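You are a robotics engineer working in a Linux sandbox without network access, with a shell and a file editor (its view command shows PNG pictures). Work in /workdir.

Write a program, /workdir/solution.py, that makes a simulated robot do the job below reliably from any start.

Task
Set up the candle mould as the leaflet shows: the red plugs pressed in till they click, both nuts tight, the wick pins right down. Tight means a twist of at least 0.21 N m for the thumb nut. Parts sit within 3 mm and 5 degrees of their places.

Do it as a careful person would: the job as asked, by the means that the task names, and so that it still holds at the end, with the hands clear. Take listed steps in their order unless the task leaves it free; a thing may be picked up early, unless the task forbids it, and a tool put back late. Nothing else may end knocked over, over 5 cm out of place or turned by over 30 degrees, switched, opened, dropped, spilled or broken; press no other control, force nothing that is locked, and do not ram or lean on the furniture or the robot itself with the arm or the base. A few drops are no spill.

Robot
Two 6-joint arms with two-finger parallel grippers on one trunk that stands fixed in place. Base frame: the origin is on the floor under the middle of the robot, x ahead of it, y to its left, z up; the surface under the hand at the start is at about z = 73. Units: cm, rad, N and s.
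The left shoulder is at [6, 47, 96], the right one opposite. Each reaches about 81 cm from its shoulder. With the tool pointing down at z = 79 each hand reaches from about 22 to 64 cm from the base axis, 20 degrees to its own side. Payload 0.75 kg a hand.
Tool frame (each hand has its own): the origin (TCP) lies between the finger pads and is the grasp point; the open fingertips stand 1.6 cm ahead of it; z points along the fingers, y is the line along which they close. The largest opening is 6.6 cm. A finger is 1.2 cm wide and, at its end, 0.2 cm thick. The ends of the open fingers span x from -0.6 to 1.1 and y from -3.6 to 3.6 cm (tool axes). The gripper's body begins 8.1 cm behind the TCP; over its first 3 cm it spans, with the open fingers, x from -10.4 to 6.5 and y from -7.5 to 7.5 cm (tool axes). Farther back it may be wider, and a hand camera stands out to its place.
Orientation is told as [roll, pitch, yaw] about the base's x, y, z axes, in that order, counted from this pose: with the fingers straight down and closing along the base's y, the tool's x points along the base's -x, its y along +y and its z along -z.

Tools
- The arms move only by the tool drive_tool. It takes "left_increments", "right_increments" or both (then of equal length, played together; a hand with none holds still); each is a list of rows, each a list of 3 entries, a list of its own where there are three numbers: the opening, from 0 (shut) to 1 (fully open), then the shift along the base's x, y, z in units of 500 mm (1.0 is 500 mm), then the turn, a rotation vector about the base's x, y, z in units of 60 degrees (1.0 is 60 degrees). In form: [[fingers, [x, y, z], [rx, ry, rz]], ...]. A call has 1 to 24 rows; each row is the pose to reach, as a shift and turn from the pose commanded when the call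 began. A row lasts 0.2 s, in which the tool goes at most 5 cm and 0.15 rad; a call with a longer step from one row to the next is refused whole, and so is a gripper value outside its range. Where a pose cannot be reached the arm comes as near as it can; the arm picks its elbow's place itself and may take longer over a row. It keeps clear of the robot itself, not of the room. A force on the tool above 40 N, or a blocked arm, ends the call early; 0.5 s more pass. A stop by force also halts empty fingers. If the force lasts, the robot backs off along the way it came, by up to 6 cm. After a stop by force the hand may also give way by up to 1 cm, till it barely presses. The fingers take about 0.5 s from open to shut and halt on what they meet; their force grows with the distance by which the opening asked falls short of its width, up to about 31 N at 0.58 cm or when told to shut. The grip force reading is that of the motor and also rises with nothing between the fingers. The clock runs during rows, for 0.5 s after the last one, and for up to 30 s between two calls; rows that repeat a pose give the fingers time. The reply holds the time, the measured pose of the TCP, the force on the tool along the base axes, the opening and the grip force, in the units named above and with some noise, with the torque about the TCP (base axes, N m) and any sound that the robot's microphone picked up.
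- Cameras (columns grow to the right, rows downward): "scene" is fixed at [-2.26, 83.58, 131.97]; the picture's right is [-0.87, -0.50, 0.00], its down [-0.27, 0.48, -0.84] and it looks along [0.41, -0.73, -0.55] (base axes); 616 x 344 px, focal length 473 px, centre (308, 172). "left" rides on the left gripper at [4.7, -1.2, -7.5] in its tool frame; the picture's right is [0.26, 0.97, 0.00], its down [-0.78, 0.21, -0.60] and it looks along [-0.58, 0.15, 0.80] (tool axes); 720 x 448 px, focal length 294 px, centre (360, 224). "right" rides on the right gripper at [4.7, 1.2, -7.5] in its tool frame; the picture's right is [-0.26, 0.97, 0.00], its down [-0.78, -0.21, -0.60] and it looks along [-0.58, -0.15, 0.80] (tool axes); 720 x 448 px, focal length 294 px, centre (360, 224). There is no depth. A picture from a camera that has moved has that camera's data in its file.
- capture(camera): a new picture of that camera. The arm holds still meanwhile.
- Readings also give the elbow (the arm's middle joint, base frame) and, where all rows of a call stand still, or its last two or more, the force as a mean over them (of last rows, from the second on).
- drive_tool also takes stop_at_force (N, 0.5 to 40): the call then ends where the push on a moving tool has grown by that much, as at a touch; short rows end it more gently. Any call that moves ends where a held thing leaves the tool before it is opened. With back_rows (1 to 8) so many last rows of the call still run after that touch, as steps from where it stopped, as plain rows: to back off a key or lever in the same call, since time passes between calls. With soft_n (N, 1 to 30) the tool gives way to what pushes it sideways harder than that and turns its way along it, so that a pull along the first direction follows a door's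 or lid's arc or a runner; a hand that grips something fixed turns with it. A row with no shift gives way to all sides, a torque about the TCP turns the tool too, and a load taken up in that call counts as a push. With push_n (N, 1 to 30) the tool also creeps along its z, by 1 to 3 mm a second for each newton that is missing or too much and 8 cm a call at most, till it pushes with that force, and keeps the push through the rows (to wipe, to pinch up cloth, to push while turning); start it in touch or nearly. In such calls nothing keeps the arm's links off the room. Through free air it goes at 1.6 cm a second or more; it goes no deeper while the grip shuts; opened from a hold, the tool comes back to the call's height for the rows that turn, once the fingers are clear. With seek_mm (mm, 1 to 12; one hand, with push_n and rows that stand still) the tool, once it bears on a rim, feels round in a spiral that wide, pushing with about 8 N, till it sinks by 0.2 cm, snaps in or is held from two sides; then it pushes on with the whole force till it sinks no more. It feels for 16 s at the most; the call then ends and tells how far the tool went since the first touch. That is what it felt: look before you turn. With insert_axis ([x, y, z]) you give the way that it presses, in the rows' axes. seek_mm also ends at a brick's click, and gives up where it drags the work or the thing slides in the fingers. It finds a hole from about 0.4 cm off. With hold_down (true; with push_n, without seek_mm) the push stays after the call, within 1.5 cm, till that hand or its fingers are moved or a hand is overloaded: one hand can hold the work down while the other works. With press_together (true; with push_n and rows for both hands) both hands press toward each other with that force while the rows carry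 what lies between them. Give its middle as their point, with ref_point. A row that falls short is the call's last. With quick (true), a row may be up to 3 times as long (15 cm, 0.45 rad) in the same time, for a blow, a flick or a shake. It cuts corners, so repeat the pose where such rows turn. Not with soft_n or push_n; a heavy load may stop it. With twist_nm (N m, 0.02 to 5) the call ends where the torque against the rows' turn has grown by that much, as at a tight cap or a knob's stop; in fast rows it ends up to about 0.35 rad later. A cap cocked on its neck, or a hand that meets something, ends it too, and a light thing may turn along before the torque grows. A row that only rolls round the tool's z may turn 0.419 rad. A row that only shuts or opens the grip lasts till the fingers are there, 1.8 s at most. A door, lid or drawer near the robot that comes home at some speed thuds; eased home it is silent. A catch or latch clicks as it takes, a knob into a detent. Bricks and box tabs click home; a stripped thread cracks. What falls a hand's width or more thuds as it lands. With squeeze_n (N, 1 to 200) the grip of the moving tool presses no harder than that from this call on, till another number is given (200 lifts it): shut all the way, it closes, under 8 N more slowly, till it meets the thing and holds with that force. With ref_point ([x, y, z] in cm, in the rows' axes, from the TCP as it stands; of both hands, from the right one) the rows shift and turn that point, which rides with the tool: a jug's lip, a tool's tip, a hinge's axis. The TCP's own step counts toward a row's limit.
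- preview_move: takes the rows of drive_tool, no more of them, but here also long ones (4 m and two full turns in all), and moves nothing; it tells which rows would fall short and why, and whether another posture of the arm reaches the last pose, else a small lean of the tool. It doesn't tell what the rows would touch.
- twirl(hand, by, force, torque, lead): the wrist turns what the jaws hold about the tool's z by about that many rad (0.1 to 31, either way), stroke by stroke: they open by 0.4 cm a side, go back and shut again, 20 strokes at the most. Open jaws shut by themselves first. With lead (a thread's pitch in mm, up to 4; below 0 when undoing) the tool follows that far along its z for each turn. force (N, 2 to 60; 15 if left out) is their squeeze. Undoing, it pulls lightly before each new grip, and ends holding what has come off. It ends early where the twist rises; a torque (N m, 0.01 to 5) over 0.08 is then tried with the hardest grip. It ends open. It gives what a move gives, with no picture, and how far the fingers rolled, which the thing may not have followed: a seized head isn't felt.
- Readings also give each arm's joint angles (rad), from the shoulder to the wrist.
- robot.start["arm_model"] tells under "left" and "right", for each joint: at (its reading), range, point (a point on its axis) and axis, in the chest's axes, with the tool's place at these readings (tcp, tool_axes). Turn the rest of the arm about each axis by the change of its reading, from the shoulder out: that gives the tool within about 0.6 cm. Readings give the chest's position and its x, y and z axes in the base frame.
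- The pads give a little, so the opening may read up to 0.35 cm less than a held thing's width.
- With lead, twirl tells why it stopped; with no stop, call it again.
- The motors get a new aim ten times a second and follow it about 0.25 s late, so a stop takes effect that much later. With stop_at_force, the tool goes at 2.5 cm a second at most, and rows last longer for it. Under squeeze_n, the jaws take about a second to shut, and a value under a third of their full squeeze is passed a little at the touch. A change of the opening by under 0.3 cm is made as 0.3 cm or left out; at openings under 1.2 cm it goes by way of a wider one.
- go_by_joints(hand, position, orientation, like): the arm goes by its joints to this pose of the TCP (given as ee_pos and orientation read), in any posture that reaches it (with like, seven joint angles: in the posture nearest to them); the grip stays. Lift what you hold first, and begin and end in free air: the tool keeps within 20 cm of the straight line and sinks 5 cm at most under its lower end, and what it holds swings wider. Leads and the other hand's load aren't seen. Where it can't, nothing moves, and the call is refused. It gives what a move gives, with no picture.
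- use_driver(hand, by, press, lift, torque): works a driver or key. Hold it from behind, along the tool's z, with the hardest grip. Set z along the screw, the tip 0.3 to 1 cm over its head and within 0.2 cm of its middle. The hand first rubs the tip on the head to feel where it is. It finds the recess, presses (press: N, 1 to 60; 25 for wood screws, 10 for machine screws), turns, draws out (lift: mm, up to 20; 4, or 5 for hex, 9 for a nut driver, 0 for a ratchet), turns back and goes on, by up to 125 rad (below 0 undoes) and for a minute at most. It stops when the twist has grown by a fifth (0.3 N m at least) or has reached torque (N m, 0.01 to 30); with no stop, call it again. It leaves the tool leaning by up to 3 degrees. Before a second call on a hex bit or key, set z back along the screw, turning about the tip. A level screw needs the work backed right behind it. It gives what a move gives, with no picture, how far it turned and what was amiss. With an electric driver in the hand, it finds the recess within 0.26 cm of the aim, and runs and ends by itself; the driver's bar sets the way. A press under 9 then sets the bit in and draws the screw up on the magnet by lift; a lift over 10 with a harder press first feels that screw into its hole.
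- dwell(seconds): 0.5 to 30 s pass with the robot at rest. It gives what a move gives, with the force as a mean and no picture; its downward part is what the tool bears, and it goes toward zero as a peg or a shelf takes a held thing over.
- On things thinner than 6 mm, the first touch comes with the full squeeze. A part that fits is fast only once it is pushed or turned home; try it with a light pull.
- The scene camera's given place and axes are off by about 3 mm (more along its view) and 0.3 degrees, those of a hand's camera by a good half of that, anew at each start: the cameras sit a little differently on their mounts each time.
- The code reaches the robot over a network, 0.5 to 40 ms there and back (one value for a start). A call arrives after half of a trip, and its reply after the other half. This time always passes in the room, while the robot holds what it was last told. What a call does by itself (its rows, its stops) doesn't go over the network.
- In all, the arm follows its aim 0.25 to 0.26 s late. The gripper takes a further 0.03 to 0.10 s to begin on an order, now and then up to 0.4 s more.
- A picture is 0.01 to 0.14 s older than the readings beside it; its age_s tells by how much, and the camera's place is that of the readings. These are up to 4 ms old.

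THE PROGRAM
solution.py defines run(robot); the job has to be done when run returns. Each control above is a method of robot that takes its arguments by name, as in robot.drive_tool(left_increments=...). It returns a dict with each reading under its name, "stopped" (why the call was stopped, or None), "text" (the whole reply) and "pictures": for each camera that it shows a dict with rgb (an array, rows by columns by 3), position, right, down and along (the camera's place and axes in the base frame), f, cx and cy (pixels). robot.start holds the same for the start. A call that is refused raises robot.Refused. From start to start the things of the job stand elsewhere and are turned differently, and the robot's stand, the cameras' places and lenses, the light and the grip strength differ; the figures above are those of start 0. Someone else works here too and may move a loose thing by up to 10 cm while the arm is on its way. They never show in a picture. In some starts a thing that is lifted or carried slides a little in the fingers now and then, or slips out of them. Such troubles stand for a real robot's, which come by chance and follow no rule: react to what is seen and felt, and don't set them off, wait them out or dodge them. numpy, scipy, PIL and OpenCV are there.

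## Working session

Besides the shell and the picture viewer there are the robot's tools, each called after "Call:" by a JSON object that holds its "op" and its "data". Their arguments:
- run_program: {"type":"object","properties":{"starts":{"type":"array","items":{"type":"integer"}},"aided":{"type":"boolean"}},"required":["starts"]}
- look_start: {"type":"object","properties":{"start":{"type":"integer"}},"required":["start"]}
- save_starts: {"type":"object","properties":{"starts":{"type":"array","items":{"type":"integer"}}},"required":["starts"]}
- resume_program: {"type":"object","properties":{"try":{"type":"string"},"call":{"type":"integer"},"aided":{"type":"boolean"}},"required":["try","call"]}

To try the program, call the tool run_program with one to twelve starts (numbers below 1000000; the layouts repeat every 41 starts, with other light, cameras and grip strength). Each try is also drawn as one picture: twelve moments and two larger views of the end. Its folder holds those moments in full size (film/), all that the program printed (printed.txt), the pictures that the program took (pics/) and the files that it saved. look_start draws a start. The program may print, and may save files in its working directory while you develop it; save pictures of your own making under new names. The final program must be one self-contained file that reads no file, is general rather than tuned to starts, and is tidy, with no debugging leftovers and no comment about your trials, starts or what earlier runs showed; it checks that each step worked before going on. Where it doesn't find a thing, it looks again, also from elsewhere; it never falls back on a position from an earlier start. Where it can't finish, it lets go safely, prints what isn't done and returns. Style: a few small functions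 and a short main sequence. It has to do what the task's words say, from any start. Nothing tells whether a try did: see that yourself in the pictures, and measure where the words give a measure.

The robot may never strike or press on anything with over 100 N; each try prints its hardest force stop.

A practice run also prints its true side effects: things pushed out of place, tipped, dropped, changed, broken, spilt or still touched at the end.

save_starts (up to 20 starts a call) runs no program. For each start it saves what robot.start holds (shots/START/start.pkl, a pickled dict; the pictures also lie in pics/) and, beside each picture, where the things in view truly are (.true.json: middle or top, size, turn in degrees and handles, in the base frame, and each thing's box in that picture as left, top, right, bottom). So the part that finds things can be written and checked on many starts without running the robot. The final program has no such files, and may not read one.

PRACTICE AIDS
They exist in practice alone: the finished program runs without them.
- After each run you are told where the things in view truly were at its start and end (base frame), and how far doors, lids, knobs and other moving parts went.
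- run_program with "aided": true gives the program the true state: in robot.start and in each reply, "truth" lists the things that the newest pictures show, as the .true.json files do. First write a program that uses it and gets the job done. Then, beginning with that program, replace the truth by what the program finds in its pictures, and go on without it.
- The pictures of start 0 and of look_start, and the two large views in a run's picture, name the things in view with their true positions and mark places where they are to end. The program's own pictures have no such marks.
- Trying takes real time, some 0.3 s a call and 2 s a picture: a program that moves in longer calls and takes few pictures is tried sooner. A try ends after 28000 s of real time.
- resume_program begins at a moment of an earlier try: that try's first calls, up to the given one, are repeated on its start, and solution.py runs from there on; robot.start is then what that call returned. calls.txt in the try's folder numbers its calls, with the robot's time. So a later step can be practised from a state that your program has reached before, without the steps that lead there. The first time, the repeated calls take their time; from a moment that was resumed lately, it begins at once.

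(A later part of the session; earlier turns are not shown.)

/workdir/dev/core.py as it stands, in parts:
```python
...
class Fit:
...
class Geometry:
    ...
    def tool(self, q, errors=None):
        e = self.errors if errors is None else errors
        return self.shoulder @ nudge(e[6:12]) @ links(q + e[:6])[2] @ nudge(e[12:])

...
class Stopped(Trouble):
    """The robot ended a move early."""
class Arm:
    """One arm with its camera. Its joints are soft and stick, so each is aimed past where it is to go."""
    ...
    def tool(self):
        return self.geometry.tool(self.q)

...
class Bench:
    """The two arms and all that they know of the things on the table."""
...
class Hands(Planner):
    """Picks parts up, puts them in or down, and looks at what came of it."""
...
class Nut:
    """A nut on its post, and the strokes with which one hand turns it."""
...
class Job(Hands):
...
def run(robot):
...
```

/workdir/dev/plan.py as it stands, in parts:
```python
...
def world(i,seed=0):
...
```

```bash
cd /workdir/dev; cat > dryrun.py <<'E'
"""control flow dry run with a perfect robot"""
import plan,core,sys
from core import *
np.set_printoptions(precision=2,suppress=True,linewidth=200)
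j,b=plan.world(int(sys.argv[1]))
class R:
    n=0; truth=None
    class Refused(Exception): pass
    def checkpoint(s,j,name,e): print('==',name)
    def nut(s,j,arm,nut,hold,tag,t): print('      ',tag)
j.robot=R()
def send(self,aims,**o):
    self.q=self.goal; self.aim=aims[-1]
    if self.opening: self.width=self.opening
    elif 'squeeze_n' in o: self.width=2.72 if j.cur.grip.span==5.2 else j.cur.grip.span-1
    elif not self.held and 'twist_nm' not in o: self.width=0
    if o.get('twist_nm') and sum(n.flats for n in NS)>99: raise Stopped('the torque grew')
Arm.send=send
NS=[]; oi=Nut.__init__
def ni(s,*a): oi(s,*a); NS.append(s)
Nut.__init__=ni
op=Arm.press
def press(s,p,f):
    op(s,p,f)
    if f>20: s.heard+=' snap'
Arm.press=press
oa=Hands.approach
def ap(s,h,T): s.cur=h; oa(s,h,T)
Hands.approach=ap
class V: pass
def look(s,arm):
    v=V(); v.camera=arm.tool()@arm.lens; v.found=Fit(np.eye(4),1,1,0,0); return v
Bench.look=look
core.fit=lambda views,shape,T,doubt,solids=(): Fit(T.copy(),.9,100,0,0)
Job.explore=lambda s:0
core.Job=lambda r:j
core.run(j.robot)
E
export OMP_NUM_THREADS=1 OPENBLAS_NUM_THREADS=1; python3 dryrun.py 12 > /tmp/a.txt 2>&1; grep -v "settle\|in hand\|probe\|down \[\|located\|width" /tmp/a.txt | tail -95 | cut -c1-150
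```

```text
    check pan [0. 0. 0.] [0. 0. 0.] 0.9 0.9 100 error 0.0
== pan
  pick bar [-10.8   3.3   0. ] right tilt 42 0 hd 0 to [ 0.   0.  12.5] hd 0 cost 2.2 t 0.0 call 0
    rivals [(0.9, 100), (0.9, 100), (0.9, 100), (0.9, 100), (0.9, 100), (0.9, 100), (0.9, 100), (0.9, 100), (0.9, 100), (0.9, 100)]
      3 [-0.   -0.   12.53] [-0.  0.  0.] [0.4, -0.2, 0.2] 2.0 4
    check bar [0. 0. 0.] [0. 0. 0.] 0.9 0.9 100 error 0.0
== bar
  pick nut [-15.5  11.5   0. ] right tilt 20 0 hd 58 to [  0.  -11.8  14.4] hd 32 cost 0.1 t 0.0 call 0
      4 [-0.    0.   14.43] [0. 0. 0.] [0.4, -0.2, 0.2] 3.0 4
    check nut [0. 0. 0.] [ 0.  0. -0.] 0.9 0.9 100 error 0.0
  pick nut [15.9 27.7  0. ] left tilt 35 0 hd -20 to [ 0.  11.8 14.4] hd -39 cost 0.5 t 0.0 call 0
      4 [-0.    0.   14.43] [-0.  0. -0.] [-0.1, 0.5, -0.5] 3.0 4
    check nut [0. 0. 0.] [ 0.  0. -0.] 0.9 0.9 100 error 0.0
== nut
  screw left 42 135.0 {('l', 20): 75.0, ('l', 28): 105.0, ('l', 35): 120.0, ('l', 42): 135.0}
  screw right 10 195.0 {('r', 10): 195.0, ('r', 20): 180.0, ('r', 28): 180.0, ('r', 35): 180.0, ('r', 42): 180.0}
       turned 0.25 0-12
       turned 0.50 0-12
       turned 0.75 0-12
       turned 1.00 0-12
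       turned 1.25 0-12
       turned 1.50 0-12
       turned 1.75 0-12
       turned 2.00 0-12
       turned 2.25 0-12
       turned 2.50 0-12
       turned 2.75 0-12
       turned 3.00 0-12
       turned 3.25 0-12
       turned 3.50 0-12
       turned 3.75 0-12
       turned 4.00 0-12
       turned 4.25 0-12
       turned 4.50 0-12
       turned 4.75 0-12
       turned 5.00 0-12
       turned 5.25 0-12
       turned 5.50 0-12
       turned 0.50 0-24
       turned 1.00 0-24
       turned 1.50 0-24
       turned 2.00 0-24
       turned 2.50 0-24
       turned 3.00 0-24
       turned 3.50 0-24
       turned 4.00 0-24
       turned 4.50 0-24
       turned 5.00 0-24
       turned 5.50 0-24
== down
       turned 5.62 6-12
       turned 5.62 0-6
       turned 5.75 0-6
       turned 5.75 6-12
       turned 5.88 6-12
       turned 5.88 0-6
       turned 6.00 0-6
       turned 6.00 6-12
       turned 6.12 6-12
       turned 6.12 0-6
       turned 6.25 0-6
       turned 6.25 6-12
       TIGHT 6.38 6-12
       TIGHT 6.38 0-6
== tight
  pick pin [  8.  -29.6   0.5] right tilt 50 0 hd 48 to [0.  7.5 2.6] hd 45 cost 1.3 t 0.0 call 0
      5 [0.  0.  2.6] [ 0. -0.  0.] [0.4, -0.2, 0.2] 1.4 4
    check pin [-0.  0.  0.] [ 0.  0. -0.] 0.9 0.9 100 error 0.0
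  pick pin [  8.  -19.4   0.5] right tilt 42 0 hd -14 to [0.  2.5 2.6] hd 54 cost 1.0 t 0.0 call 0
      5 [0.  0.  2.6] [ 0.  0. -0.] [0.4, -0.2, 0.2] 1.4 4
    check pin [-0.  0.  0.] [0. 0. 0.] 0.9 0.9 100 error 0.0
  pick pin [  8.  -22.8   0.5] right tilt 35 0 hd -17 to [ 0.  -2.5  2.6] hd 39 cost 0.7 t 0.0 call 0
      5 [-0.  -0.   2.6] [0. 0. 0.] [0.4, -0.2, 0.2] 1.4 4
    check pin [0. 0. 0.] [ 0.  0. -0.] 0.9 0.9 100 error 0.0
  pick pin [  8.  -26.2   0.5] right tilt 28 0 hd 15 to [ 0.  -7.5  2.6] hd 71 cost 0.6 t 0.0 call 0
      5 [-0.  -0.   2.6] [ 0.  0. -0.] [0.4, -0.2, 0.2] 1.4 4
    check pin [0. 0. 0.] [ 0.  0. -0.] 0.9 0.9 100 error 0.0
== pin
    check pan [0. 0. 0.] [0. 0. 0.] 0.9 0.9 100 error 0.0
    check bar [0. 0. 0.] [0. 0. 0.] 0.9 0.9 100 error 0.0
    check tube [-0.  0.  0.] [ 0.  0. -0.] 0.9 0.9 100 error 0.0
    check tube [0. 0. 0.] [ 0.  0. -0.] 0.9 0.9 100 error 0.0
    check tube [0. 0. 0.] [0. 0. 0.] 0.9 0.9 100 error 0.0
    check tube [0. 0. 0.] [0. 0. 0.] 0.9 0.9 100 error 0.0
    check plug [-0.  0.  0.] [0. 0. 0.] 0.9 0.9 100 error 0.0
    check plug [0. 0. 0.] [0. 0. 0.] 0.9 0.9 100 error 0.0
    check plug [0. 0. 0.] [0. 0. 0.] 0.9 0.9 100 error 0.0
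    check plug [-0.  0.  0.] [0. 0. 0.] 0.9 0.9 100 error 0.0
    check nut [0. 0. 0.] [0. 0. 0.] 0.9 0.9 100 error 0.0
    check nut [0. 0. 0.] [0. 0. 0.] 0.9 0.9 100 error 0.0
    check pin [-0.  0.  0.] [0. 0. 0.] 0.9 0.9 100 error 0.0
    check pin [0. 0. 0.] [ 0.  0. -0.] 0.9 0.9 100 error 0.0
    check pin [0. 0. 0.] [ 0.  0. -0.] 0.9 0.9 100 error 0.0
    check pin [-0.  0.  0.] [ 0.  0. -0.] 0.9 0.9 100 error 0.0
The candle mould is set up.
```

Call:
{"op": "run_program", "data": {"starts": [0,3,5,6,12,18,28,33,34,39], "aided": true}}

```text
start 0: the program ran to its end; ended at 1666 s after 735 calls; force stops 0; side effects: none; picture: runs/025_start0/film.png
truly, at the start (base frame, cm): pouring pan middle [31.5, 11.0, 73.7], turned -97.0 degrees; wick bar middle [44.0, 12.5, 73.6], turned 92.0 degrees; mould tube middle [45.5, -23.8, 77.2], turned 6.0 degrees; wick pin middle [58.2, -9.5, 80.0], turned -90.0 degrees; mould tube middle [49.3, -15.2, 77.2], turned 97.0 degrees; wick pin middle [58.2, -12.9, 80.0], turned -90.0 degrees; wick pin middle [58.2, -16.3, 80.0], turned -90.0 degrees; mould tube middle [56.8, 13.0, 77.2], turned -106.0 degrees; wick pin middle [58.2, -19.7, 80.0], turned -90.0 degrees; rubber plug middle [32.9, 40.2, 74.2], turned -1.0 degrees; rubber plug middle [30.2, 31.3, 74.2], turned -100.0 degrees; rubber plug middle [50.0, 32.2, 74.2], turned 154.0 degrees; rubber plug middle [40.4, 33.9, 74.2], turned -95.0 degrees; thumb nut middle [59.5, 41.8, 73.7], turned -148.0 degrees; thumb nut middle [56.2, 29.2, 73.7], turned -164.0 degrees; green gift box left lid wing middle [33.0, -64.6, 73.1], turned to 0.0 degrees (shut 90.0, open 0.0)
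truly, at the end (base frame, cm): pouring pan middle [50.3, 10.0, 84.8], turned 90.0 degrees; wick bar middle [50.2, 10.1, 86.1], turned 90.0 degrees; mould tube middle [50.2, 7.5, 79.8], turned 14.0 degrees; wick pin middle [58.2, -9.5, 80.0], turned -90.0 degrees; mould tube middle [50.2, 2.5, 79.8], turned -179.0 degrees; wick pin middle [58.2, -12.9, 80.0], turned -90.0 degrees; mould tube middle [50.2, 12.5, 79.8], turned 129.0 degrees; mould tube middle [50.2, 17.5, 79.8], turned -169.0 degrees; wick pin middle [58.2, -19.7, 80.0], turned -90.0 degrees; rubber plug middle [50.2, 17.5, 75.4], turned 15.0 degrees; rubber plug middle [50.2, 12.5, 75.4], turned -94.0 degrees; rubber plug middle [50.2, 2.5, 75.4], turned 135.0 degrees; rubber plug middle [50.2, 7.5, 75.4], turned -117.0 degrees; thumb nut middle [50.2, 21.8, 87.4], turned 145.0 degrees; thumb nut middle [50.2, -1.8, 87.4], turned 122.0 degrees; tea packet middle [33.7, -39.0, 73.9], turned -90.0 degrees
truly, parts that move: green gift box left lid wing turns from 90 (shut) to 0 (open) degrees: 0 at the start, 0 to 0 on the way, 0 at the end
Trying again, since stopped in row 5 (left hand): the held thing left the tool; the commanded pose is now the measured one.
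Not done: the fingers get no hold on a nut. Still to be put in place: pins.

start 3: the program ran to its end; ended at 279 s after 125 calls; force stops 0; side effects: none; picture: runs/025_start3/film.png
truly, at the start (base frame, cm): wick bar middle [34.2, -9.3, 73.6], turned 85.0 degrees; mould tube middle [33.1, -37.0, 77.2], turned 147.0 degrees; wick pin middle [48.2, -24.5, 80.0], turned -90.0 degrees; mould tube middle [32.0, -28.1, 77.2], turned -74.0 degrees; wick pin middle [48.2, -27.9, 80.0], turned -90.0 degrees; mould tube middle [45.8, -18.5, 77.2], turned -29.0 degrees; wick pin middle [48.2, -31.3, 80.0], turned -90.0 degrees; mould tube middle [43.2, -39.9, 77.2], turned -122.0 degrees; wick pin middle [48.2, -34.7, 80.0], turned -90.0 degrees; rubber plug middle [33.8, 20.9, 74.2], turned -5.0 degrees; rubber plug middle [34.5, 9.0, 74.2], turned -88.0 degrees; thumb nut middle [45.6, 7.6, 73.7], turned 127.0 degrees; thumb nut middle [47.6, 15.4, 73.7], turned 136.0 degrees; mould leaflet middle [62.0, 3.0, 86.3], turned -89.0 degrees; beeswax tealight middle [32.7, -54.5, 73.8], turned -90.0 degrees; tea packet middle [23.7, -54.0, 73.9], turned -90.0 degrees
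truly, at the end (base frame, cm): pouring pan middle [25.2, -4.1, 73.7], turned -89.0 degrees; wick bar middle [34.2, -9.3, 73.6], turned 85.0 degrees; mould tube middle [33.1, -37.0, 77.2], turned 147.0 degrees; wick pin middle [48.2, -24.5, 80.0], turned -90.0 degrees; mould tube middle [32.0, -28.1, 77.2], turned -74.0 degrees; wick pin middle [48.2, -27.9, 80.0], turned -90.0 degrees; mould tube middle [45.8, -18.5, 77.2], turned -29.0 degrees; wick pin middle [48.2, -31.3, 80.0], turned -90.0 degrees; mould tube middle [43.2, -39.9, 77.2], turned -122.0 degrees; wick pin middle [48.2, -34.7, 80.0], turned -90.0 degrees; rubber plug middle [40.2, -7.4, 75.5], turned 8.0 degrees; rubber plug middle [40.2, -12.5, 75.4], turned -130.0 degrees; thumb nut middle [47.6, 15.4, 73.7], turned 136.0 degrees; tea packet middle [23.7, -54.0, 73.9], turned -90.0 degrees; beeswax tealight middle [32.7, -54.5, 73.8], turned -90.0 degrees; wrapped soap middle [31.7, -63.5, 73.9], turned -90.0 degrees
Trying again, since a plug has slipped out of the fingers.
Not done: there is no way to bring a plug to its place. Still to be put in place: plugs, tubes, pan, bar, nuts, pins.

start 5: the program ran to its end; ended at 1861 s after 850 calls; force stops 0; side effects: none; picture: runs/025_start5/film.png
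truly, at the start (base frame, cm): pouring pan middle [34.1, 0.0, 73.7], turned -91.0 degrees; wick bar middle [40.2, 0.0, 73.6], turned -90.0 degrees; mould tube middle [39.6, -29.7, 77.2], turned 164.0 degrees; wick pin middle [58.2, -19.5, 80.0], turned -90.0 degrees; mould tube middle [43.1, -23.3, 77.2], turned -105.0 degrees; wick pin middle [58.2, -22.9, 80.0], turned -90.0 degrees; mould tube middle [44.7, -3.2, 77.2], turned -14.0 degrees; wick pin middle [58.2, -26.3, 80.0], turned -90.0 degrees; mould tube middle [56.2, -9.1, 77.2], turned -79.0 degrees; wick pin middle [58.2, -29.7, 80.0], turned -90.0 degrees; rubber plug middle [32.7, 28.5, 74.2], turned -3.0 degrees; rubber plug middle [32.4, 19.3, 74.2], turned -73.0 degrees; rubber plug middle [43.5, 27.4, 74.2], turned 127.0 degrees; rubber plug middle [42.7, 19.0, 74.2], turned 178.0 degrees; thumb nut middle [56.4, 24.4, 73.7], turned 29.0 degrees; thumb nut middle [56.7, 3.3, 73.7], turned -117.0 degrees
truly, at the end (base frame, cm): pouring pan middle [50.2, 0.1, 84.8], turned -90.0 degrees; wick bar middle [50.2, 0.1, 86.1], turned -90.0 degrees; mould tube middle [50.2, -7.5, 79.8], turned -146.0 degrees; wick pin middle [50.2, 2.6, 82.1], turned -33.0 degrees; mould tube middle [50.2, 7.5, 79.8], turned -51.0 degrees; wick pin middle [50.1, -2.5, 82.1], turned -34.0 degrees; mould tube middle [50.2, -2.5, 79.8], turned -18.0 degrees; mould tube middle [50.2, 2.5, 79.8], turned -177.0 degrees; wick pin middle [50.1, 7.5, 82.1], turned -95.0 degrees; rubber plug middle [50.2, 7.5, 75.4], turned 74.0 degrees; rubber plug middle [50.2, -7.5, 75.4], turned -156.0 degrees; rubber plug middle [50.2, 2.5, 75.4], turned 142.0 degrees; rubber plug middle [50.2, -2.5, 75.4], turned 110.0 degrees; thumb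 nut middle [50.2, 11.8, 87.4], turned -15.0 degrees; tea packet middle [33.7, -49.0, 73.9], turned -90.0 degrees; beeswax tealight middle [42.7, -49.5, 73.8], turned -90.0 degrees
Trying again, since out of the left arm's reach.
The candle mould is set up.

start 6: the program ran to its end; ended at 237 s after 111 calls; force stops 0; side effects: none; picture: runs/025_start6/film.png
truly, at the start (base frame, cm): pouring pan middle [24.6, -12.2, 73.7], turned -89.0 degrees; wick bar middle [31.3, -13.0, 73.6], turned -85.0 degrees; mould tube middle [35.3, -37.4, 77.2], turned -131.0 degrees; wick pin middle [53.2, -29.5, 80.0], turned -90.0 degrees; mould tube middle [47.1, -40.5, 77.2], turned -156.0 degrees; wick pin middle [53.2, -32.9, 80.0], turned -90.0 degrees; mould tube middle [52.3, -20.1, 77.2], turned -142.0 degrees; wick pin middle [53.2, -36.3, 80.0], turned -90.0 degrees; mould tube middle [59.9, -40.3, 77.2], turned 52.0 degrees; wick pin middle [53.2, -39.7, 80.0], turned -90.0 degrees; rubber plug middle [26.7, 17.0, 74.2], turned -23.0 degrees; rubber plug middle [25.7, 6.3, 74.2], turned -156.0 degrees; rubber plug middle [34.7, 20.6, 74.2], turned -118.0 degrees; rubber plug middle [40.4, 11.2, 74.2], turned -62.0 degrees; thumb nut middle [42.5, 19.1, 73.7], turned -73.0 degrees; thumb nut middle [50.8, 15.7, 73.7], turned 142.0 degrees
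truly, at the end (base frame, cm): pouring pan middle [24.6, -12.2, 73.7], turned -89.0 degrees; wick bar middle [31.3, -13.0, 73.6], turned -85.0 degrees; mould tube middle [35.3, -37.4, 77.2], turned -131.0 degrees; wick pin middle [53.2, -29.5, 80.0], turned -90.0 degrees; mould tube middle [47.1, -40.5, 77.2], turned -156.0 degrees; wick pin middle [53.2, -32.9, 80.0], turned -90.0 degrees; mould tube middle [52.3, -20.1, 77.2], turned -142.0 degrees; wick pin middle [53.2, -36.3, 80.0], turned -90.0 degrees; mould tube middle [59.9, -40.3, 77.2], turned 52.0 degrees; wick pin middle [53.2, -39.7, 80.0], turned -90.0 degrees; rubber plug middle [45.2, -12.5, 75.4], turned -125.0 degrees; rubber plug middle [28.8, -43.9, 74.2], turned 147.0 degrees; rubber plug middle [34.7, 20.6, 74.2], turned -118.0 degrees; rubber plug middle [45.2, -17.5, 75.4], turned -109.0 degrees; thumb nut middle [42.5, 19.1, 73.7], turned -73.0 degrees; thumb nut middle [50.8, 15.7, 73.7], turned 142.0 degrees
Trying again, since out of the right arm's reach.
Not done: the right arm has no clear way. Still to be put in place: plugs, tubes, pan, bar, nuts, pins.

start 12: the program ran to its end; ended at 2050 s after 948 calls; force stops 0; side effects: none; picture: runs/025_start12/film.png
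truly, at the start (base frame, cm): pouring pan middle [36.7, -13.3, 73.7], turned -84.0 degrees; wick bar middle [46.8, -7.1, 73.6], turned -86.0 degrees; mould tube middle [60.7, -16.7, 77.2], turned -94.0 degrees; wick pin middle [63.2, -24.5, 80.0], turned -90.0 degrees; mould tube middle [45.0, -41.7, 77.2], turned -113.0 degrees; wick pin middle [63.2, -27.9, 80.0], turned -90.0 degrees; mould tube middle [49.6, -33.7, 77.2], turned -61.0 degrees; wick pin middle [63.2, -31.3, 80.0], turned -90.0 degrees; mould tube middle [36.4, -36.6, 77.2], turned -41.0 degrees; wick pin middle [63.2, -34.7, 80.0], turned -90.0 degrees; rubber plug middle [37.6, 24.4, 74.2], turned -58.0 degrees; rubber plug middle [40.1, 16.4, 74.2], turned -113.0 degrees; rubber plug middle [51.9, 15.7, 74.2], turned -90.0 degrees; rubber plug middle [46.2, 15.0, 74.2], turned -90.0 degrees; thumb nut middle [71.1, 22.7, 73.7], turned 38.0 degrees; thumb nut middle [39.7, 6.5, 73.7], turned 124.0 degrees
truly, at the end (base frame, cm): pouring pan middle [55.2, -5.1, 84.8], turned 90.0 degrees; wick bar middle [55.2, -4.9, 86.1], turned -90.0 degrees; mould tube middle [55.1, 2.5, 79.8], turned -66.0 degrees; wick pin middle [55.2, -2.5, 82.1], turned -45.0 degrees; mould tube middle [55.2, -12.5, 79.8], turned -25.0 degrees; wick pin middle [55.3, -7.4, 82.1], turned -46.0 degrees; mould tube middle [55.2, -2.5, 79.8], turned -49.0 degrees; wick pin middle [55.2, -12.4, 82.1], turned -33.0 degrees; mould tube middle [55.2, -7.5, 79.8], turned 2.0 degrees; wick pin middle [55.2, 2.5, 82.1], turned -93.0 degrees; rubber plug middle [55.2, 2.5, 75.4], turned -36.0 degrees; rubber plug middle [55.2, -2.5, 75.4], turned -124.0 degrees; rubber plug middle [55.2, -7.5, 75.4], turned -164.0 degrees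; rubber plug middle [55.2, -12.5, 75.4], turned 173.0 degrees; thumb nut middle [55.2, 6.8, 87.4], turned -91.0 degrees; tea packet middle [38.7, -54.0, 73.9], turned -90.0 degrees
Not done: a bar does not sit right. Still to be put in place: nothing.

start 18: the program ran to its end; ended at 619 s after 302 calls; force stops 0; side effects: none; picture: runs/025_start18/film.png
truly, at the start (base frame, cm): pouring pan middle [35.8, 1.9, 73.7], turned -90.0 degrees; wick bar middle [61.5, 17.9, 73.6], turned 96.0 degrees; mould tube middle [54.9, -43.2, 77.2], turned -169.0 degrees; wick pin middle [63.2, -19.5, 80.0], turned -90.0 degrees; mould tube middle [48.4, -10.3, 77.2], turned 12.0 degrees; wick pin middle [63.2, -22.9, 80.0], turned -90.0 degrees; mould tube middle [45.1, -4.5, 77.2], turned 163.0 degrees; wick pin middle [63.2, -26.3, 80.0], turned -90.0 degrees; mould tube middle [44.8, -28.9, 77.2], turned 143.0 degrees; wick pin middle [63.2, -29.7, 80.0], turned -90.0 degrees; rubber plug middle [37.6, 27.4, 74.2], turned -110.0 degrees; rubber plug middle [41.7, 20.2, 74.2], turned -85.0 degrees; rubber plug middle [52.8, 30.4, 74.2], turned -116.0 degrees; rubber plug middle [48.3, 9.6, 74.2], turned 159.0 degrees; thumb nut middle [53.2, 21.7, 73.7], turned 176.0 degrees; thumb nut middle [48.1, 17.8, 73.7], turned 173.0 degrees
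truly, at the end (base frame, cm): pouring pan middle [55.2, 0.0, 84.8], turned -90.0 degrees; wick bar middle [55.4, 0.1, 87.6], turned 91.0 degrees; mould tube middle [55.3, -7.5, 79.8], turned -86.0 degrees; wick pin middle [63.2, -19.5, 80.0], turned -90.0 degrees; mould tube middle [55.2, -2.5, 79.8], turned -23.0 degrees; wick pin middle [63.2, -22.9, 80.0], turned -90.0 degrees; mould tube middle [55.3, 2.5, 79.8], turned 176.0 degrees; wick pin middle [63.2, -26.3, 80.0], turned -90.0 degrees; mould tube middle [55.3, 7.5, 79.8], turned 166.0 degrees; wick pin middle [63.2, -29.7, 80.0], turned -90.0 degrees; rubber plug middle [55.2, 2.5, 75.4], turned -58.0 degrees; rubber plug middle [55.2, -2.5, 75.4], turned -9.0 degrees; rubber plug middle [55.2, 7.5, 75.4], turned -38.0 degrees; rubber plug middle [55.2, -7.5, 75.4], turned 90.0 degrees; thumb nut middle [53.2, 21.7, 73.7], turned 176.0 degrees; thumb nut middle [48.1, 17.8, 73.7], turned 173.0 degrees
Trying again, since a bar is not where it was left.
Not done: there is no way to bring a bar to its place. Still to be put in place: bar, nuts, pins.

start 28: the program ran to its end; ended at 1619 s after 752 calls; force stops 0; side effects: none; picture: runs/025_start28/film.png
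truly, at the start (base frame, cm): pouring pan middle [33.4, -11.4, 73.7], turned -86.0 degrees; wick bar middle [41.7, -2.7, 73.6], turned -85.0 degrees; mould tube middle [45.7, -34.8, 77.2], turned 155.0 degrees; wick pin middle [58.2, -19.5, 80.0], turned -90.0 degrees; mould tube middle [56.5, -9.1, 77.2], turned 78.0 degrees; wick pin middle [58.2, -22.9, 80.0], turned -90.0 degrees; mould tube middle [51.9, -40.8, 77.2], turned -4.0 degrees; wick pin middle [58.2, -26.3, 80.0], turned -90.0 degrees; mould tube middle [42.7, -27.7, 77.2], turned 55.0 degrees; wick pin middle [58.2, -29.7, 80.0], turned -90.0 degrees; rubber plug middle [31.5, 25.6, 74.2], turned -86.0 degrees; rubber plug middle [30.6, 18.4, 74.2], turned 12.0 degrees; rubber plug middle [45.4, 28.7, 74.2], turned 137.0 degrees; rubber plug middle [40.0, 21.2, 74.2], turned 111.0 degrees; thumb nut middle [54.2, 29.4, 73.7], turned -23.0 degrees; thumb nut middle [51.9, 21.1, 73.7], turned 24.0 degrees
truly, at the end (base frame, cm): pouring pan middle [50.2, 0.0, 84.8], turned 90.0 degrees; wick bar middle [50.2, -0.1, 86.1], turned -90.0 degrees; mould tube middle [50.2, -2.5, 79.8], turned -178.0 degrees; wick pin middle [50.2, 7.5, 82.1], turned -30.0 degrees; mould tube middle [50.2, 7.5, 79.9], turned 56.0 degrees; wick pin middle [50.2, 2.5, 82.1], turned -30.0 degrees; mould tube middle [50.2, -7.5, 79.8], turned 79.0 degrees; wick pin middle [50.2, -2.5, 82.1], turned -32.0 degrees; mould tube middle [50.2, 2.5, 79.9], turned 28.0 degrees; wick pin middle [50.1, -7.6, 82.1], turned -66.0 degrees; rubber plug middle [50.2, -2.5, 75.4], turned -69.0 degrees; rubber plug middle [50.2, 7.5, 75.4], turned -24.0 degrees; rubber plug middle [50.2, 2.5, 75.4], turned 155.0 degrees; rubber plug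 middle [50.2, -7.5, 75.4], turned 113.0 degrees; thumb nut middle [50.2, 11.8, 87.4], turned -57.0 degrees; tea packet middle [33.7, -49.0, 73.9], turned -90.0 degrees
Trying again, since a bar is not where it was.
Trying again, since stopped in row 8 (right hand): the held thing left the tool; the commanded pose is now the measured one.
The candle mould is set up.

start 33: the program ran to its end; ended at 298 s after 141 calls; force stops 0; side effects: none; picture: runs/025_start33/film.png
truly, at the start (base frame, cm): pouring pan middle [32.8, -5.3, 73.7], turned -96.0 degrees; wick bar middle [44.3, -2.6, 73.6], turned 85.0 degrees; mould tube middle [55.9, -3.6, 77.2], turned 106.0 degrees; wick pin middle [58.2, -24.5, 80.0], turned -90.0 degrees; mould tube middle [31.0, -31.0, 77.2], turned 111.0 degrees; wick pin middle [58.2, -27.9, 80.0], turned -90.0 degrees; mould tube middle [44.5, -24.6, 77.2], turned -15.0 degrees; wick pin middle [58.2, -31.3, 80.0], turned -90.0 degrees; mould tube middle [38.0, -25.7, 77.2], turned -98.0 degrees; wick pin middle [58.2, -34.7, 80.0], turned -90.0 degrees; rubber plug middle [33.1, 20.7, 74.2], turned -94.0 degrees; rubber plug middle [34.7, 13.9, 74.2], turned 40.0 degrees; rubber plug middle [42.0, 21.0, 74.2], turned -100.0 degrees; rubber plug middle [49.6, 20.5, 74.2], turned -98.0 degrees; thumb nut middle [56.6, 16.0, 73.7], turned -101.0 degrees; thumb nut middle [47.0, 14.7, 73.7], turned -114.0 degrees
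truly, at the end (base frame, cm): pouring pan middle [32.8, -5.3, 73.7], turned -96.0 degrees; wick bar middle [44.3, -2.6, 73.6], turned 85.0 degrees; mould tube middle [33.0, -22.8, 77.2], turned 60.0 degrees; wick pin middle [58.2, -24.5, 80.0], turned -90.0 degrees; mould tube middle [31.0, -31.0, 77.2], turned 111.0 degrees; wick pin middle [58.2, -27.9, 80.0], turned -90.0 degrees; mould tube middle [44.5, -24.6, 77.2], turned -15.0 degrees; wick pin middle [58.2, -31.3, 80.0], turned -90.0 degrees; mould tube middle [38.0, -25.7, 77.2], turned -98.0 degrees; wick pin middle [58.2, -34.7, 80.0], turned -90.0 degrees; rubber plug middle [33.1, 20.7, 74.2], turned -94.0 degrees; rubber plug middle [50.2, -12.5, 75.4], turned -66.0 degrees; rubber plug middle [42.0, 21.0, 74.2], turned -100.0 degrees; rubber plug middle [50.2, -7.5, 75.4], turned -144.0 degrees; thumb nut middle [56.6, 16.0, 73.7], turned -101.0 degrees; thumb nut middle [47.0, 14.7, 73.7], turned -114.0 degrees
Trying again, since stopped in row 4 (left hand): the held thing left the tool; the commanded pose is now the measured one.
Not done: there is no way to bring a plug to its place. Still to be put in place: plugs, tubes, pan, bar, nuts, pins.

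start 34: the program ran to its end; ended at 623 s after 314 calls; force stops 0; side effects: none; picture: runs/025_start34/film.png
truly, at the start (base frame, cm): pouring pan middle [24.7, 7.9, 73.7], turned -91.0 degrees; wick bar middle [34.7, 3.7, 73.6], turned -87.0 degrees; mould tube middle [31.3, -31.7, 77.2], turned -7.0 degrees; wick pin middle [48.2, -14.5, 80.0], turned -90.0 degrees; mould tube middle [33.1, -20.4, 77.2], turned -77.0 degrees; wick pin middle [48.2, -17.9, 80.0], turned -90.0 degrees; mould tube middle [55.1, -28.3, 77.2], turned 58.0 degrees; wick pin middle [48.2, -21.3, 80.0], turned -90.0 degrees; mould tube middle [39.2, -19.2, 77.2], turned -126.0 degrees; wick pin middle [48.2, -24.7, 80.0], turned -90.0 degrees; rubber plug middle [24.1, 34.0, 74.2], turned -109.0 degrees; rubber plug middle [24.0, 26.9, 74.2], turned -76.0 degrees; rubber plug middle [32.2, 32.4, 74.2], turned -92.0 degrees; rubber plug middle [40.4, 25.7, 74.2], turned -85.0 degrees; thumb nut middle [38.4, 32.3, 73.7], turned 126.0 degrees; thumb nut middle [46.6, 23.2, 73.7], turned -96.0 degrees
truly, at the end (base frame, cm): pouring pan middle [40.1, 5.1, 84.8], turned 90.0 degrees; wick bar middle [40.2, 5.1, 86.9], turned -90.0 degrees; mould tube middle [40.2, -2.6, 79.8], turned 37.0 degrees; wick pin middle [48.2, -14.5, 80.0], turned -90.0 degrees; mould tube middle [40.2, 7.4, 79.8], turned -28.0 degrees; wick pin middle [48.2, -17.9, 80.0], turned -90.0 degrees; mould tube middle [40.1, 2.4, 79.8], turned 104.0 degrees; wick pin middle [48.2, -21.3, 80.0], turned -90.0 degrees; mould tube middle [40.2, 12.6, 79.8], turned -58.0 degrees; wick pin middle [48.2, -24.7, 80.0], turned -90.0 degrees; rubber plug middle [40.2, 12.5, 75.4], turned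 180.0 degrees; rubber plug middle [40.2, 2.5, 75.4], turned 14.0 degrees; rubber plug middle [40.2, 7.5, 75.4], turned -121.0 degrees; rubber plug middle [40.2, -2.5, 75.4], turned -85.0 degrees; thumb nut middle [38.4, 32.3, 73.7], turned 126.0 degrees; thumb nut middle [46.6, 23.2, 73.7], turned -96.0 degrees
Trying again, since stopped in row 4 (left hand): the held thing left the tool; the commanded pose is now the measured one.
Trying again, since a bar is not where it was left.
Not done: there is no way to bring a bar to its place. Still to be put in place: bar, nuts, pins.

start 39: the program ran to its end; ended at 1537 s after 706 calls; force stops 0; side effects: none; picture: runs/025_start39/film.png
truly, at the start (base frame, cm): pouring pan middle [29.0, -5.1, 73.7], turned -93.0 degrees; wick bar middle [40.2, -4.4, 73.6], turned -91.0 degrees; mould tube middle [39.2, -32.3, 77.2], turned -122.0 degrees; wick pin middle [53.2, -24.5, 80.0], turned -90.0 degrees; mould tube middle [38.4, -45.9, 77.2], turned 152.0 degrees; wick pin middle [53.2, -27.9, 80.0], turned -90.0 degrees; mould tube middle [47.3, -35.7, 77.2], turned 48.0 degrees; wick pin middle [53.2, -31.3, 80.0], turned -90.0 degrees; mould tube middle [40.6, -26.4, 77.2], turned 83.0 degrees; wick pin middle [53.2, -34.7, 80.0], turned -90.0 degrees; rubber plug middle [25.2, 24.7, 74.2], turned -98.0 degrees; rubber plug middle [30.4, 12.9, 74.2], turned 169.0 degrees; rubber plug middle [37.3, 22.3, 74.2], turned -63.0 degrees; rubber plug middle [38.4, 13.6, 74.2], turned -34.0 degrees; thumb nut middle [54.0, 23.8, 73.7], turned -63.0 degrees; thumb nut middle [46.1, 22.1, 73.7], turned -146.0 degrees
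truly, at the end (base frame, cm): pouring pan middle [45.1, -5.0, 84.8], turned 90.0 degrees; wick bar middle [45.1, -5.0, 86.1], turned 90.0 degrees; mould tube middle [45.2, -2.6, 79.8], turned -98.0 degrees; wick pin middle [45.2, 2.5, 82.1], turned -28.0 degrees; mould tube middle [45.2, -12.5, 79.8], turned -133.0 degrees; wick pin middle [45.1, -2.6, 82.1], turned -28.0 degrees; mould tube middle [45.2, -7.5, 79.8], turned 90.0 degrees; wick pin middle [45.2, -7.5, 82.1], turned -27.0 degrees; mould tube middle [45.2, 2.5, 79.8], turned 93.0 degrees; wick pin middle [45.1, -12.6, 82.1], turned -63.0 degrees; rubber plug middle [45.2, 2.5, 75.4], turned 27.0 degrees; rubber plug middle [45.2, -7.5, 75.4], turned -137.0 degrees; rubber plug middle [45.2, -2.5, 75.4], turned -64.0 degrees; rubber plug middle [45.2, -12.5, 75.4], turned -56.0 degrees; thumb nut middle [45.2, 6.8, 87.4], turned -120.0 degrees; thumb nut middle [45.2, -16.8, 87.4], turned 169.0 degrees
The candle mould is set up.
```

```bash
cd /workdir; for d in runs/025_*; do echo $d $(grep checkpoint $d/log.txt | awk '{printf "%s:%s@%d ",$3,$5,$7}'); grep "Trying\|Not done\|SLID\|STOP\|Error\|NOT T\|tamp\|shove\|gone" $d/log.txt | grep -v "torque grew" | cut -c1-220; done
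```

```text
runs/025_start0 explored:54@92 plug:175@346 tube:271@530 pan:294@576 bar:317@622 nut:349@673 down:555@1244 trouble:733@1658
    in hand [10.8  0.2 -0.9] [-0.3 -0.4 -0.1] [0.29, 0.78] 39 base [(0.77, 37)] [0.1 0.1 0.1] SLID
    STOP ["left joints allow a turn about the tool's z of: [2.967, -2.967]", 'stopped in row 5 (left hand): the held thing left the tool; the commanded pose is now the measured one']
Trying again, since stopped in row 5 (left hand): the held thing left the tool; the commanded pose is now the measured one.
Not done: the fingers get no hold on a nut. Still to be put in place: pins.
runs/025_start12 explored:55@91 plug:229@459 tube:324@640 pan:347@691 bar:371@735 nut:408@801 down:624@1343 tight:862@1879 pin:941@2031 trouble:947@2046
    STOP ["right joints allow a turn about the tool's z of: [2.094, -3.84]", 'stopped in row 7 (right hand): the held thing left the tool; the commanded pose is now the measured one']
Not done: a bar does not sit right. Still to be put in place: nothing.
runs/025_start18 explored:54@91 plug:164@341 tube:242@497 pan:264@537 trouble:300@609
Trying again, since a bar is not where it was left.
  shove 1 -1.5977194657209992 [[13.82 -8.15  0.31]
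  shove -1 12.646038800082747 [[11.99 22.39  0.31]
Not done: there is no way to bring a bar to its place. Still to be put in place: bar, nuts, pins.
runs/025_start28 explored:54@92 plug:152@327 tube:227@470 pan:249@516 bar:293@601 nut:361@715 down:493@1088 tight:643@1396 pin:744@1601
Trying again, since a bar is not where it was.
  tamp [ 0.08  4.91 14.61] ('left', 0.3490658503988659)
    STOP ["right joints allow a turn about the tool's z of: [2.967, -2.967]", 'heard: thud', 'stopped in row 8 (right hand): the held thing left the tool; the commanded pose is now the measured one']
Trying again, since stopped in row 8 (right hand): the held thing left the tool; the commanded pose is now the measured one.
runs/025_start3 explored:54@91 trouble:123@263
    in hand [ 2.6  0.7 -3.7] [-0.6 -3.  -0.3] [0.42, 0.53] 49 base [(0.98, 29)] [ 0.1 -0.   0.1] SLID
Trying again, since a plug has slipped out of the fingers.
Not done: there is no way to bring a plug to its place. Still to be put in place: plugs, tubes, pan, bar, nuts, pins.
runs/025_start33 explored:54@92 trouble:139@280
    STOP ["left joints allow a turn about the tool's z of: [4.189, -1.745]", 'stopped in row 4 (left hand): the held thing left the tool; the commanded pose is now the measured one']
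Trying again, since stopped in row 4 (left hand): the held thing left the tool; the commanded pose is now the measured one.
Not done: there is no way to bring a plug to its place. Still to be put in place: plugs, tubes, pan, bar, nuts, pins.
runs/025_start34 explored:54@90 plug:144@280 tube:220@422 pan:245@474 trouble:312@613
    STOP ["left joints allow a turn about the tool's z of: [2.967, -2.967]", 'stopped in row 4 (left hand): the held thing left the tool; the commanded pose is now the measured one']
Trying again, since stopped in row 4 (left hand): the held thing left the tool; the commanded pose is now the measured one.
  shove -1 4.255777758452643 [[-6.29 14.01  0.36]
Trying again, since a bar is not where it was left.
  shove 1 4.913699454992534 [[  3.82 -14.71   0.3 ]
  shove -1 6.086317920667787 [[ 3.78 15.89  0.3 ]
Not done: there is no way to bring a bar to its place. Still to be put in place: bar, nuts, pins.
runs/025_start39 explored:54@90 plug:135@290 tube:215@439 pan:237@482 bar:291@596 nut:345@691 down:470@1067 tight:609@1348 pin:699@1520
  shove 1 4.865786762079901 [[ -5.17 -14.66   0.33]
runs/025_start5 explored:54@92 plug:264@550 tube:339@697 pan:362@743 bar:401@818 nut:453@908 down:555@1217 tight:762@1689 pin:843@1843
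Trying again, since out of the left arm's reach.
runs/025_start6 explored:55@92 trouble:104@210
    in hand [ 6.1  0.1 -4.8] [ -0.2 -12.4   0. ] [0.42, 0.53] 52 base [(0.73, 38)] [-0.   0.  -0.1] SLID
Trying again, since out of the right arm's reach.
Not done: the right arm has no clear way. Still to be put in place: plugs, tubes, pan, bar, nuts, pins.
```

```bash
cd /workdir; cp dev/core.py dev/core_025.py; for s in 39 28 5; do echo start $s; grep -A60 "checkpoint down" runs/025_start$s/log.txt | grep "turned\|TIGHT\|corners\|heard" | head -24 | cut -c1-190 | tr -s ' '; done
```

```text
start 39
 turned 5.62 12-18 1084.0 [-0.04 -0.01 -0.07] -50 F [-1.7, -0.2, 0.3] T [0.19, -0.17, 0.02] 2.7 33.2 clicks 4 0 [(87.5, 63.0), (87.5, 42.0)]
 turned 5.62 15-21 1110.1 [0.13 0.06 0.01] 19 F [1.5, -0.4, 0.3] T [-0.16, -0.03, 0.05] 2.67 32.9 clicks 4 0 [(87.5, 63.0), (87.5, -3.0)]
 turned 5.75 15-21 1130.8 [-0.04 -0.03 -0.01] 19 F [-2.6, -2.8, 0.3] T [-0.06, 0.15, 0.03] 2.7 33.0 clicks 4 0 [(87.5, 63.0), (87.5, -49.0)]
 turned 5.75 12-18 1159.6 [-0.06 0.01 -0.07] -49 F [1.4, -1.4, -1.1] T [0.16, 0.13, 0.07] 2.7 33.5 clicks 4 0 [(87.5, 18.0), (87.5, -49.0)]
 turned 5.88 12-18 1181.2 [-0.07 -0. -0.04] -50 F [2.0, -2.0, 2.6] T [0.13, 0.19, 0.05] 2.7 32.9 clicks 4 0 [(87.5, -27.0), (87.5, -49.0)]
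 turned 5.88 15-21 1207.5 [ 0.03 -0.01 -0.02] 19 F [-1.3, 0.1, 0.7] T [-0.12, 0.21, 0.09] 2.7 33.1 clicks 4 0 [(87.5, -27.0), (87.5, -94.0)]
 turned 6.00 15-21 1228.3 [-0.01 -0. 0.03] 19 F [-3.0, -1.7, 0.3] T [-0.1, 0.16, -0.01] 2.7 32.9 clicks 4 0 [(87.5, -27.0), (87.5, -139.0)]
 turned 6.00 12-18 1257.1 [-0.04 -0. -0.05] -50 F [1.8, -2.5, -1.2] T [0.22, -0.24, 0.08] 2.7 33.0 clicks 4 0 [(87.5, -73.0), (87.5, -139.0)]
 turned 6.12 12-18 1277.7 [-0.01 -0.03 -0.05] -50 F [1.1, -2.9, 2.0] T [0.19, 0.12, 0.12] 2.7 32.7 clicks 4 0 [(87.4, -117.0), (87.5, -139.0)]
 turned 6.12 15-21 1306.6 [ 0.02 0.02 -0. ] 19 F [-2.5, -1.1, 0.5] T [0.06, 0.15, 0.24] 2.7 33.1 clicks 4 0 [(87.4, -117.0), (87.4, 177.0)]
 TIGHT 6.15 15-16 1322.4 [-0.02 -0. 0.05] 55 F [-0.1, 0.5, -0.8] T [0.04, 0.05, 0.0] 2.7 32.9 clicks 4 0 [(87.4, -117.0), (87.4, 168.0)]
 TIGHT 6.12 12-12 1344.0 [-0.01 -0.06 -0.17] -7 F [1.2, -1.0, -1.9] T [-0.01, 0.08, 0.02] 2.7 33.0 clicks 4 0 [(87.4, -120.0), (87.4, 168.0)]
start 28
 turned 5.62 12-18 1105.4 [-0.14 -0.04 -0.12] 28 F [-5.8, -4.3, -0.2] T [0.19, -0.07, 0.07] 2.69 33.0 clicks 4 0 [(87.5, 138.0), (87.5, 141.0)]
 turned 5.62 6-12 1137.2 [ 0.09 -0.07 0.05] -20 F [3.9, -4.0, -2.3] T [0.09, -0.18, 0.06] 2.68 32.5 clicks 4 0 [(87.5, 93.0), (87.5, 141.0)]
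 turned 5.75 6-12 1160.1 [ 0.12 -0.1 -0.02] -19 F [1.9, -2.6, -5.8] T [0.07, -0.23, 0.07] 2.68 32.8 clicks 4 0 [(87.5, 48.0), (87.5, 141.0)]
 turned 5.75 12-18 1189.4 [-0.03 0.01 -0.08] 28 F [-1.4, -1.4, 0.0] T [0.08, 0.12, 0.06] 2.69 33.0 clicks 4 0 [(87.5, 48.0), (87.5, 96.0)]
 turned 5.88 12-18 1209.2 [-0.05 -0. -0.06] 27 F [-1.4, -1.3, 1.1] T [-0.01, 0.13, 0.07] 2.69 32.8 clicks 4 0 [(87.5, 48.0), (87.5, 50.0)]
 turned 5.88 6-12 1240.4 [ 0.18 -0.1 -0.06] -20 F [6.2, -5.7, -1.8] T [0.28, -0.04, 0.06] 2.68 33.1 clicks 4 0 [(87.5, 2.0), (87.5, 50.0)]
 turned 6.00 6-12 1265.2 [ 0.2 -0.09 -0.07] -20 F [7.1, -5.7, 0.6] T [0.26, 0.01, 0.08] 2.68 32.7 clicks 4 0 [(87.4, -42.0), (87.5, 50.0)]
 turned 6.00 12-18 1294.5 [ 0.03 0.05 -0.08] 27 F [-0.8, 0.0, 0.3] T [-0.07, 0.23, 0.07] 2.68 32.8 clicks 4 0 [(87.4, -42.0), (87.5, 5.0)]
 turned 6.12 12-18 1316.3 [ 0.01 0.03 -0.11] 28 F [-1.4, -1.9, 0.9] T [0.1, 0.16, 0.18] 2.69 33.1 clicks 4 0 [(87.4, -42.0), (87.4, -39.0)]
 TIGHT 6.02 6-7 1345.8 [ 0.01 -0.07 0.07] 15 F [-0.1, 0.3, -0.7] T [0.17, -0.11, -0.03] 2.69 33.2 clicks 4 0 [(87.4, -52.0), (87.4, -39.0)]
 TIGHT 6.04 7-8 1362.8 [ 0.12 -0.05 0.04] 11 F [0.0, -1.1, -0.7] T [0.12, -0.04, -0.01] 2.69 32.3 clicks 4 0 [(87.4, -57.0), (87.4, -39.0)]
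 TIGHT 6.17 12-14 1392.2 [-0.03 0.01 -0.24] 59 F [0.9, 0.9, 1.9] T [0.09, 0.26, 0.09] 2.7 33.2 clicks 4 0 [(87.4, -57.0), (87.4, -52.0)]
start 5
 turned 3.71 4-28 1250.7 [-0.14 -0.2 -0.05] -125 F [-1.3, 0.3, 2.1] T [0.03, 0.06, 0.04] 2.68 33.3 clicks 4 0 
 turned 4.21 4-28 1282.0 [-0.1 -0.17 -0.01] -125 F [-1.8, 0.5, 1.5] T [0.15, 0.2, 0.09] 2.68 32.9 clicks 4 0 
 turned 4.71 4-28 1313.9 [-0.12 -0.21 -0.02] -125 F [-3.4, 0.8, 0.0] T [0.11, 0.19, 0.06] 2.68 33.3 clicks 4 0 
 turned 5.21 4-28 1344.5 [-0.1 -0.18 -0.05] -125 F [-1.9, 0.7, 0.1] T [0.07, 0.08, 0.09] 2.68 32.2 clicks 4 0 [(87.5, -57.0), (87.5, -9.0)]
 turned 5.58 4-22 1371.8 [ 0.02 -0.26 -0.05] -80 F [-0.1, 0.0, -0.2] T [-0.12, -0.15, 0.04] 2.68 32.6 clicks 4 0 [(87.5, 168.0), (87.5, -9.0)]
 turned 5.62 12-18 1402.6 [-0.17 -0.03 0.07] 12 F [-0.8, -1.5, -0.2] T [0.04, 0.15, 0.08] 2.68 32.5 clicks 4 0 [(87.5, 168.0), (87.5, -55.0)]
 turned 5.75 12-18 1422.4 [-0.11 -0.01 0.08] 13 F [-1.9, -1.5, 0.2] T [0.01, 0.14, 0.06] 2.7 33.4 clicks 4 0 [(87.5, 168.0), (87.5, -100.0)]
 turned 5.71 10-16 1451.9 [ 0.11 -0.15 -0.03] -35 F [5.4, -4.9, -0.2] T [0.25, -0.12, 0.07] 2.68 32.9 clicks 4 0 [(87.5, 123.0), (87.5, -100.0)]
 turned 5.83 10-16 1472.5 [ 0.07 -0.11 -0.04] -35 F [3.9, -5.2, -0.4] T [-0.04, 0.16, 0.07] 2.68 32.9 clicks 4 0 [(87.5, 78.0), (87.5, -100.0)]
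 turned 5.88 12-18 1502.3 [-0.05 0.03 0.18] 12 F [-1.1, -1.6, 0.2] T [0.17, -0.18, 0.05] 2.7 32.7 clicks 4 0 [(87.5, 78.0), (87.5, -145.0)]
 turned 6.00 12-18 1521.8 [-0.16 -0.02 0.13] 13 F [-2.0, -2.1, -0.7] T [0.02, 0.22, 0.09] 2.68 32.2 clicks 4 0 [(87.5, 78.0), (87.5, 170.0)]
 turned 5.96 10-16 1551.8 [ 0.18 -0.22 0.02] -35 F [7.0, -4.9, -0.6] T [0.14, 0.02, 0.07] 2.68 32.7 clicks 4 0 [(87.5, 33.0), (87.5, 170.0)]
 turned 6.08 10-16 1572.2 [ 0.09 -0.14 -0.06] -35 F [4.2, -3.6, 0.5] T [-0.01, 0.19, 0.17] 2.68 32.9 clicks 4 0 [(87.4, -12.0), (87.5, 170.0)]
 turned 6.12 12-18 1600.5 [-0.16 0.01 0.13] 13 F [-1.2, -1.1, 0.4] T [0.15, 0.23, 0.18] 2.7 33.0 clicks 4 0 [(87.4, -12.0), (87.4, 126.0)]
 turned 6.25 12-18 1620.9 [-0.16 -0.03 0.18] 13 F [-1.1, -1.5, 0.2] T [-0.23, 0.08, 0.31] 2.7 33.2 clicks 4 0 [(87.4, -12.0), (87.4, 82.0)]
 TIGHT 6.08 10-10 1645.3 [ 0.17 -0.04 -0.01] 8 F [-0.4, -0.7, -0.9] T [-0.04, -0.14, -0.02] 2.68 32.5 clicks 4 0 [(87.4, -14.0), (87.4, 82.0)]
 TIGHT 6.10 10-11 1661.0 [ 0.08 -0.05 0.02] 6 F [0.9, -0.3, -1.0] T [0.13, -0.08, 0.02] 2.7 33.0 clicks 4 0 [(87.4, -15.0), (87.4, 82.0)]
 TIGHT 6.25 12-12 1685.3 [-0.1 -0.06 0.12] 54 F [-0.5, 0.3, -0.8] T [-0.1, -0.14, -0.03] 2.72 32.9 clicks 4 0 [(87.4, -15.0), (87.4, 79.0)]
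```

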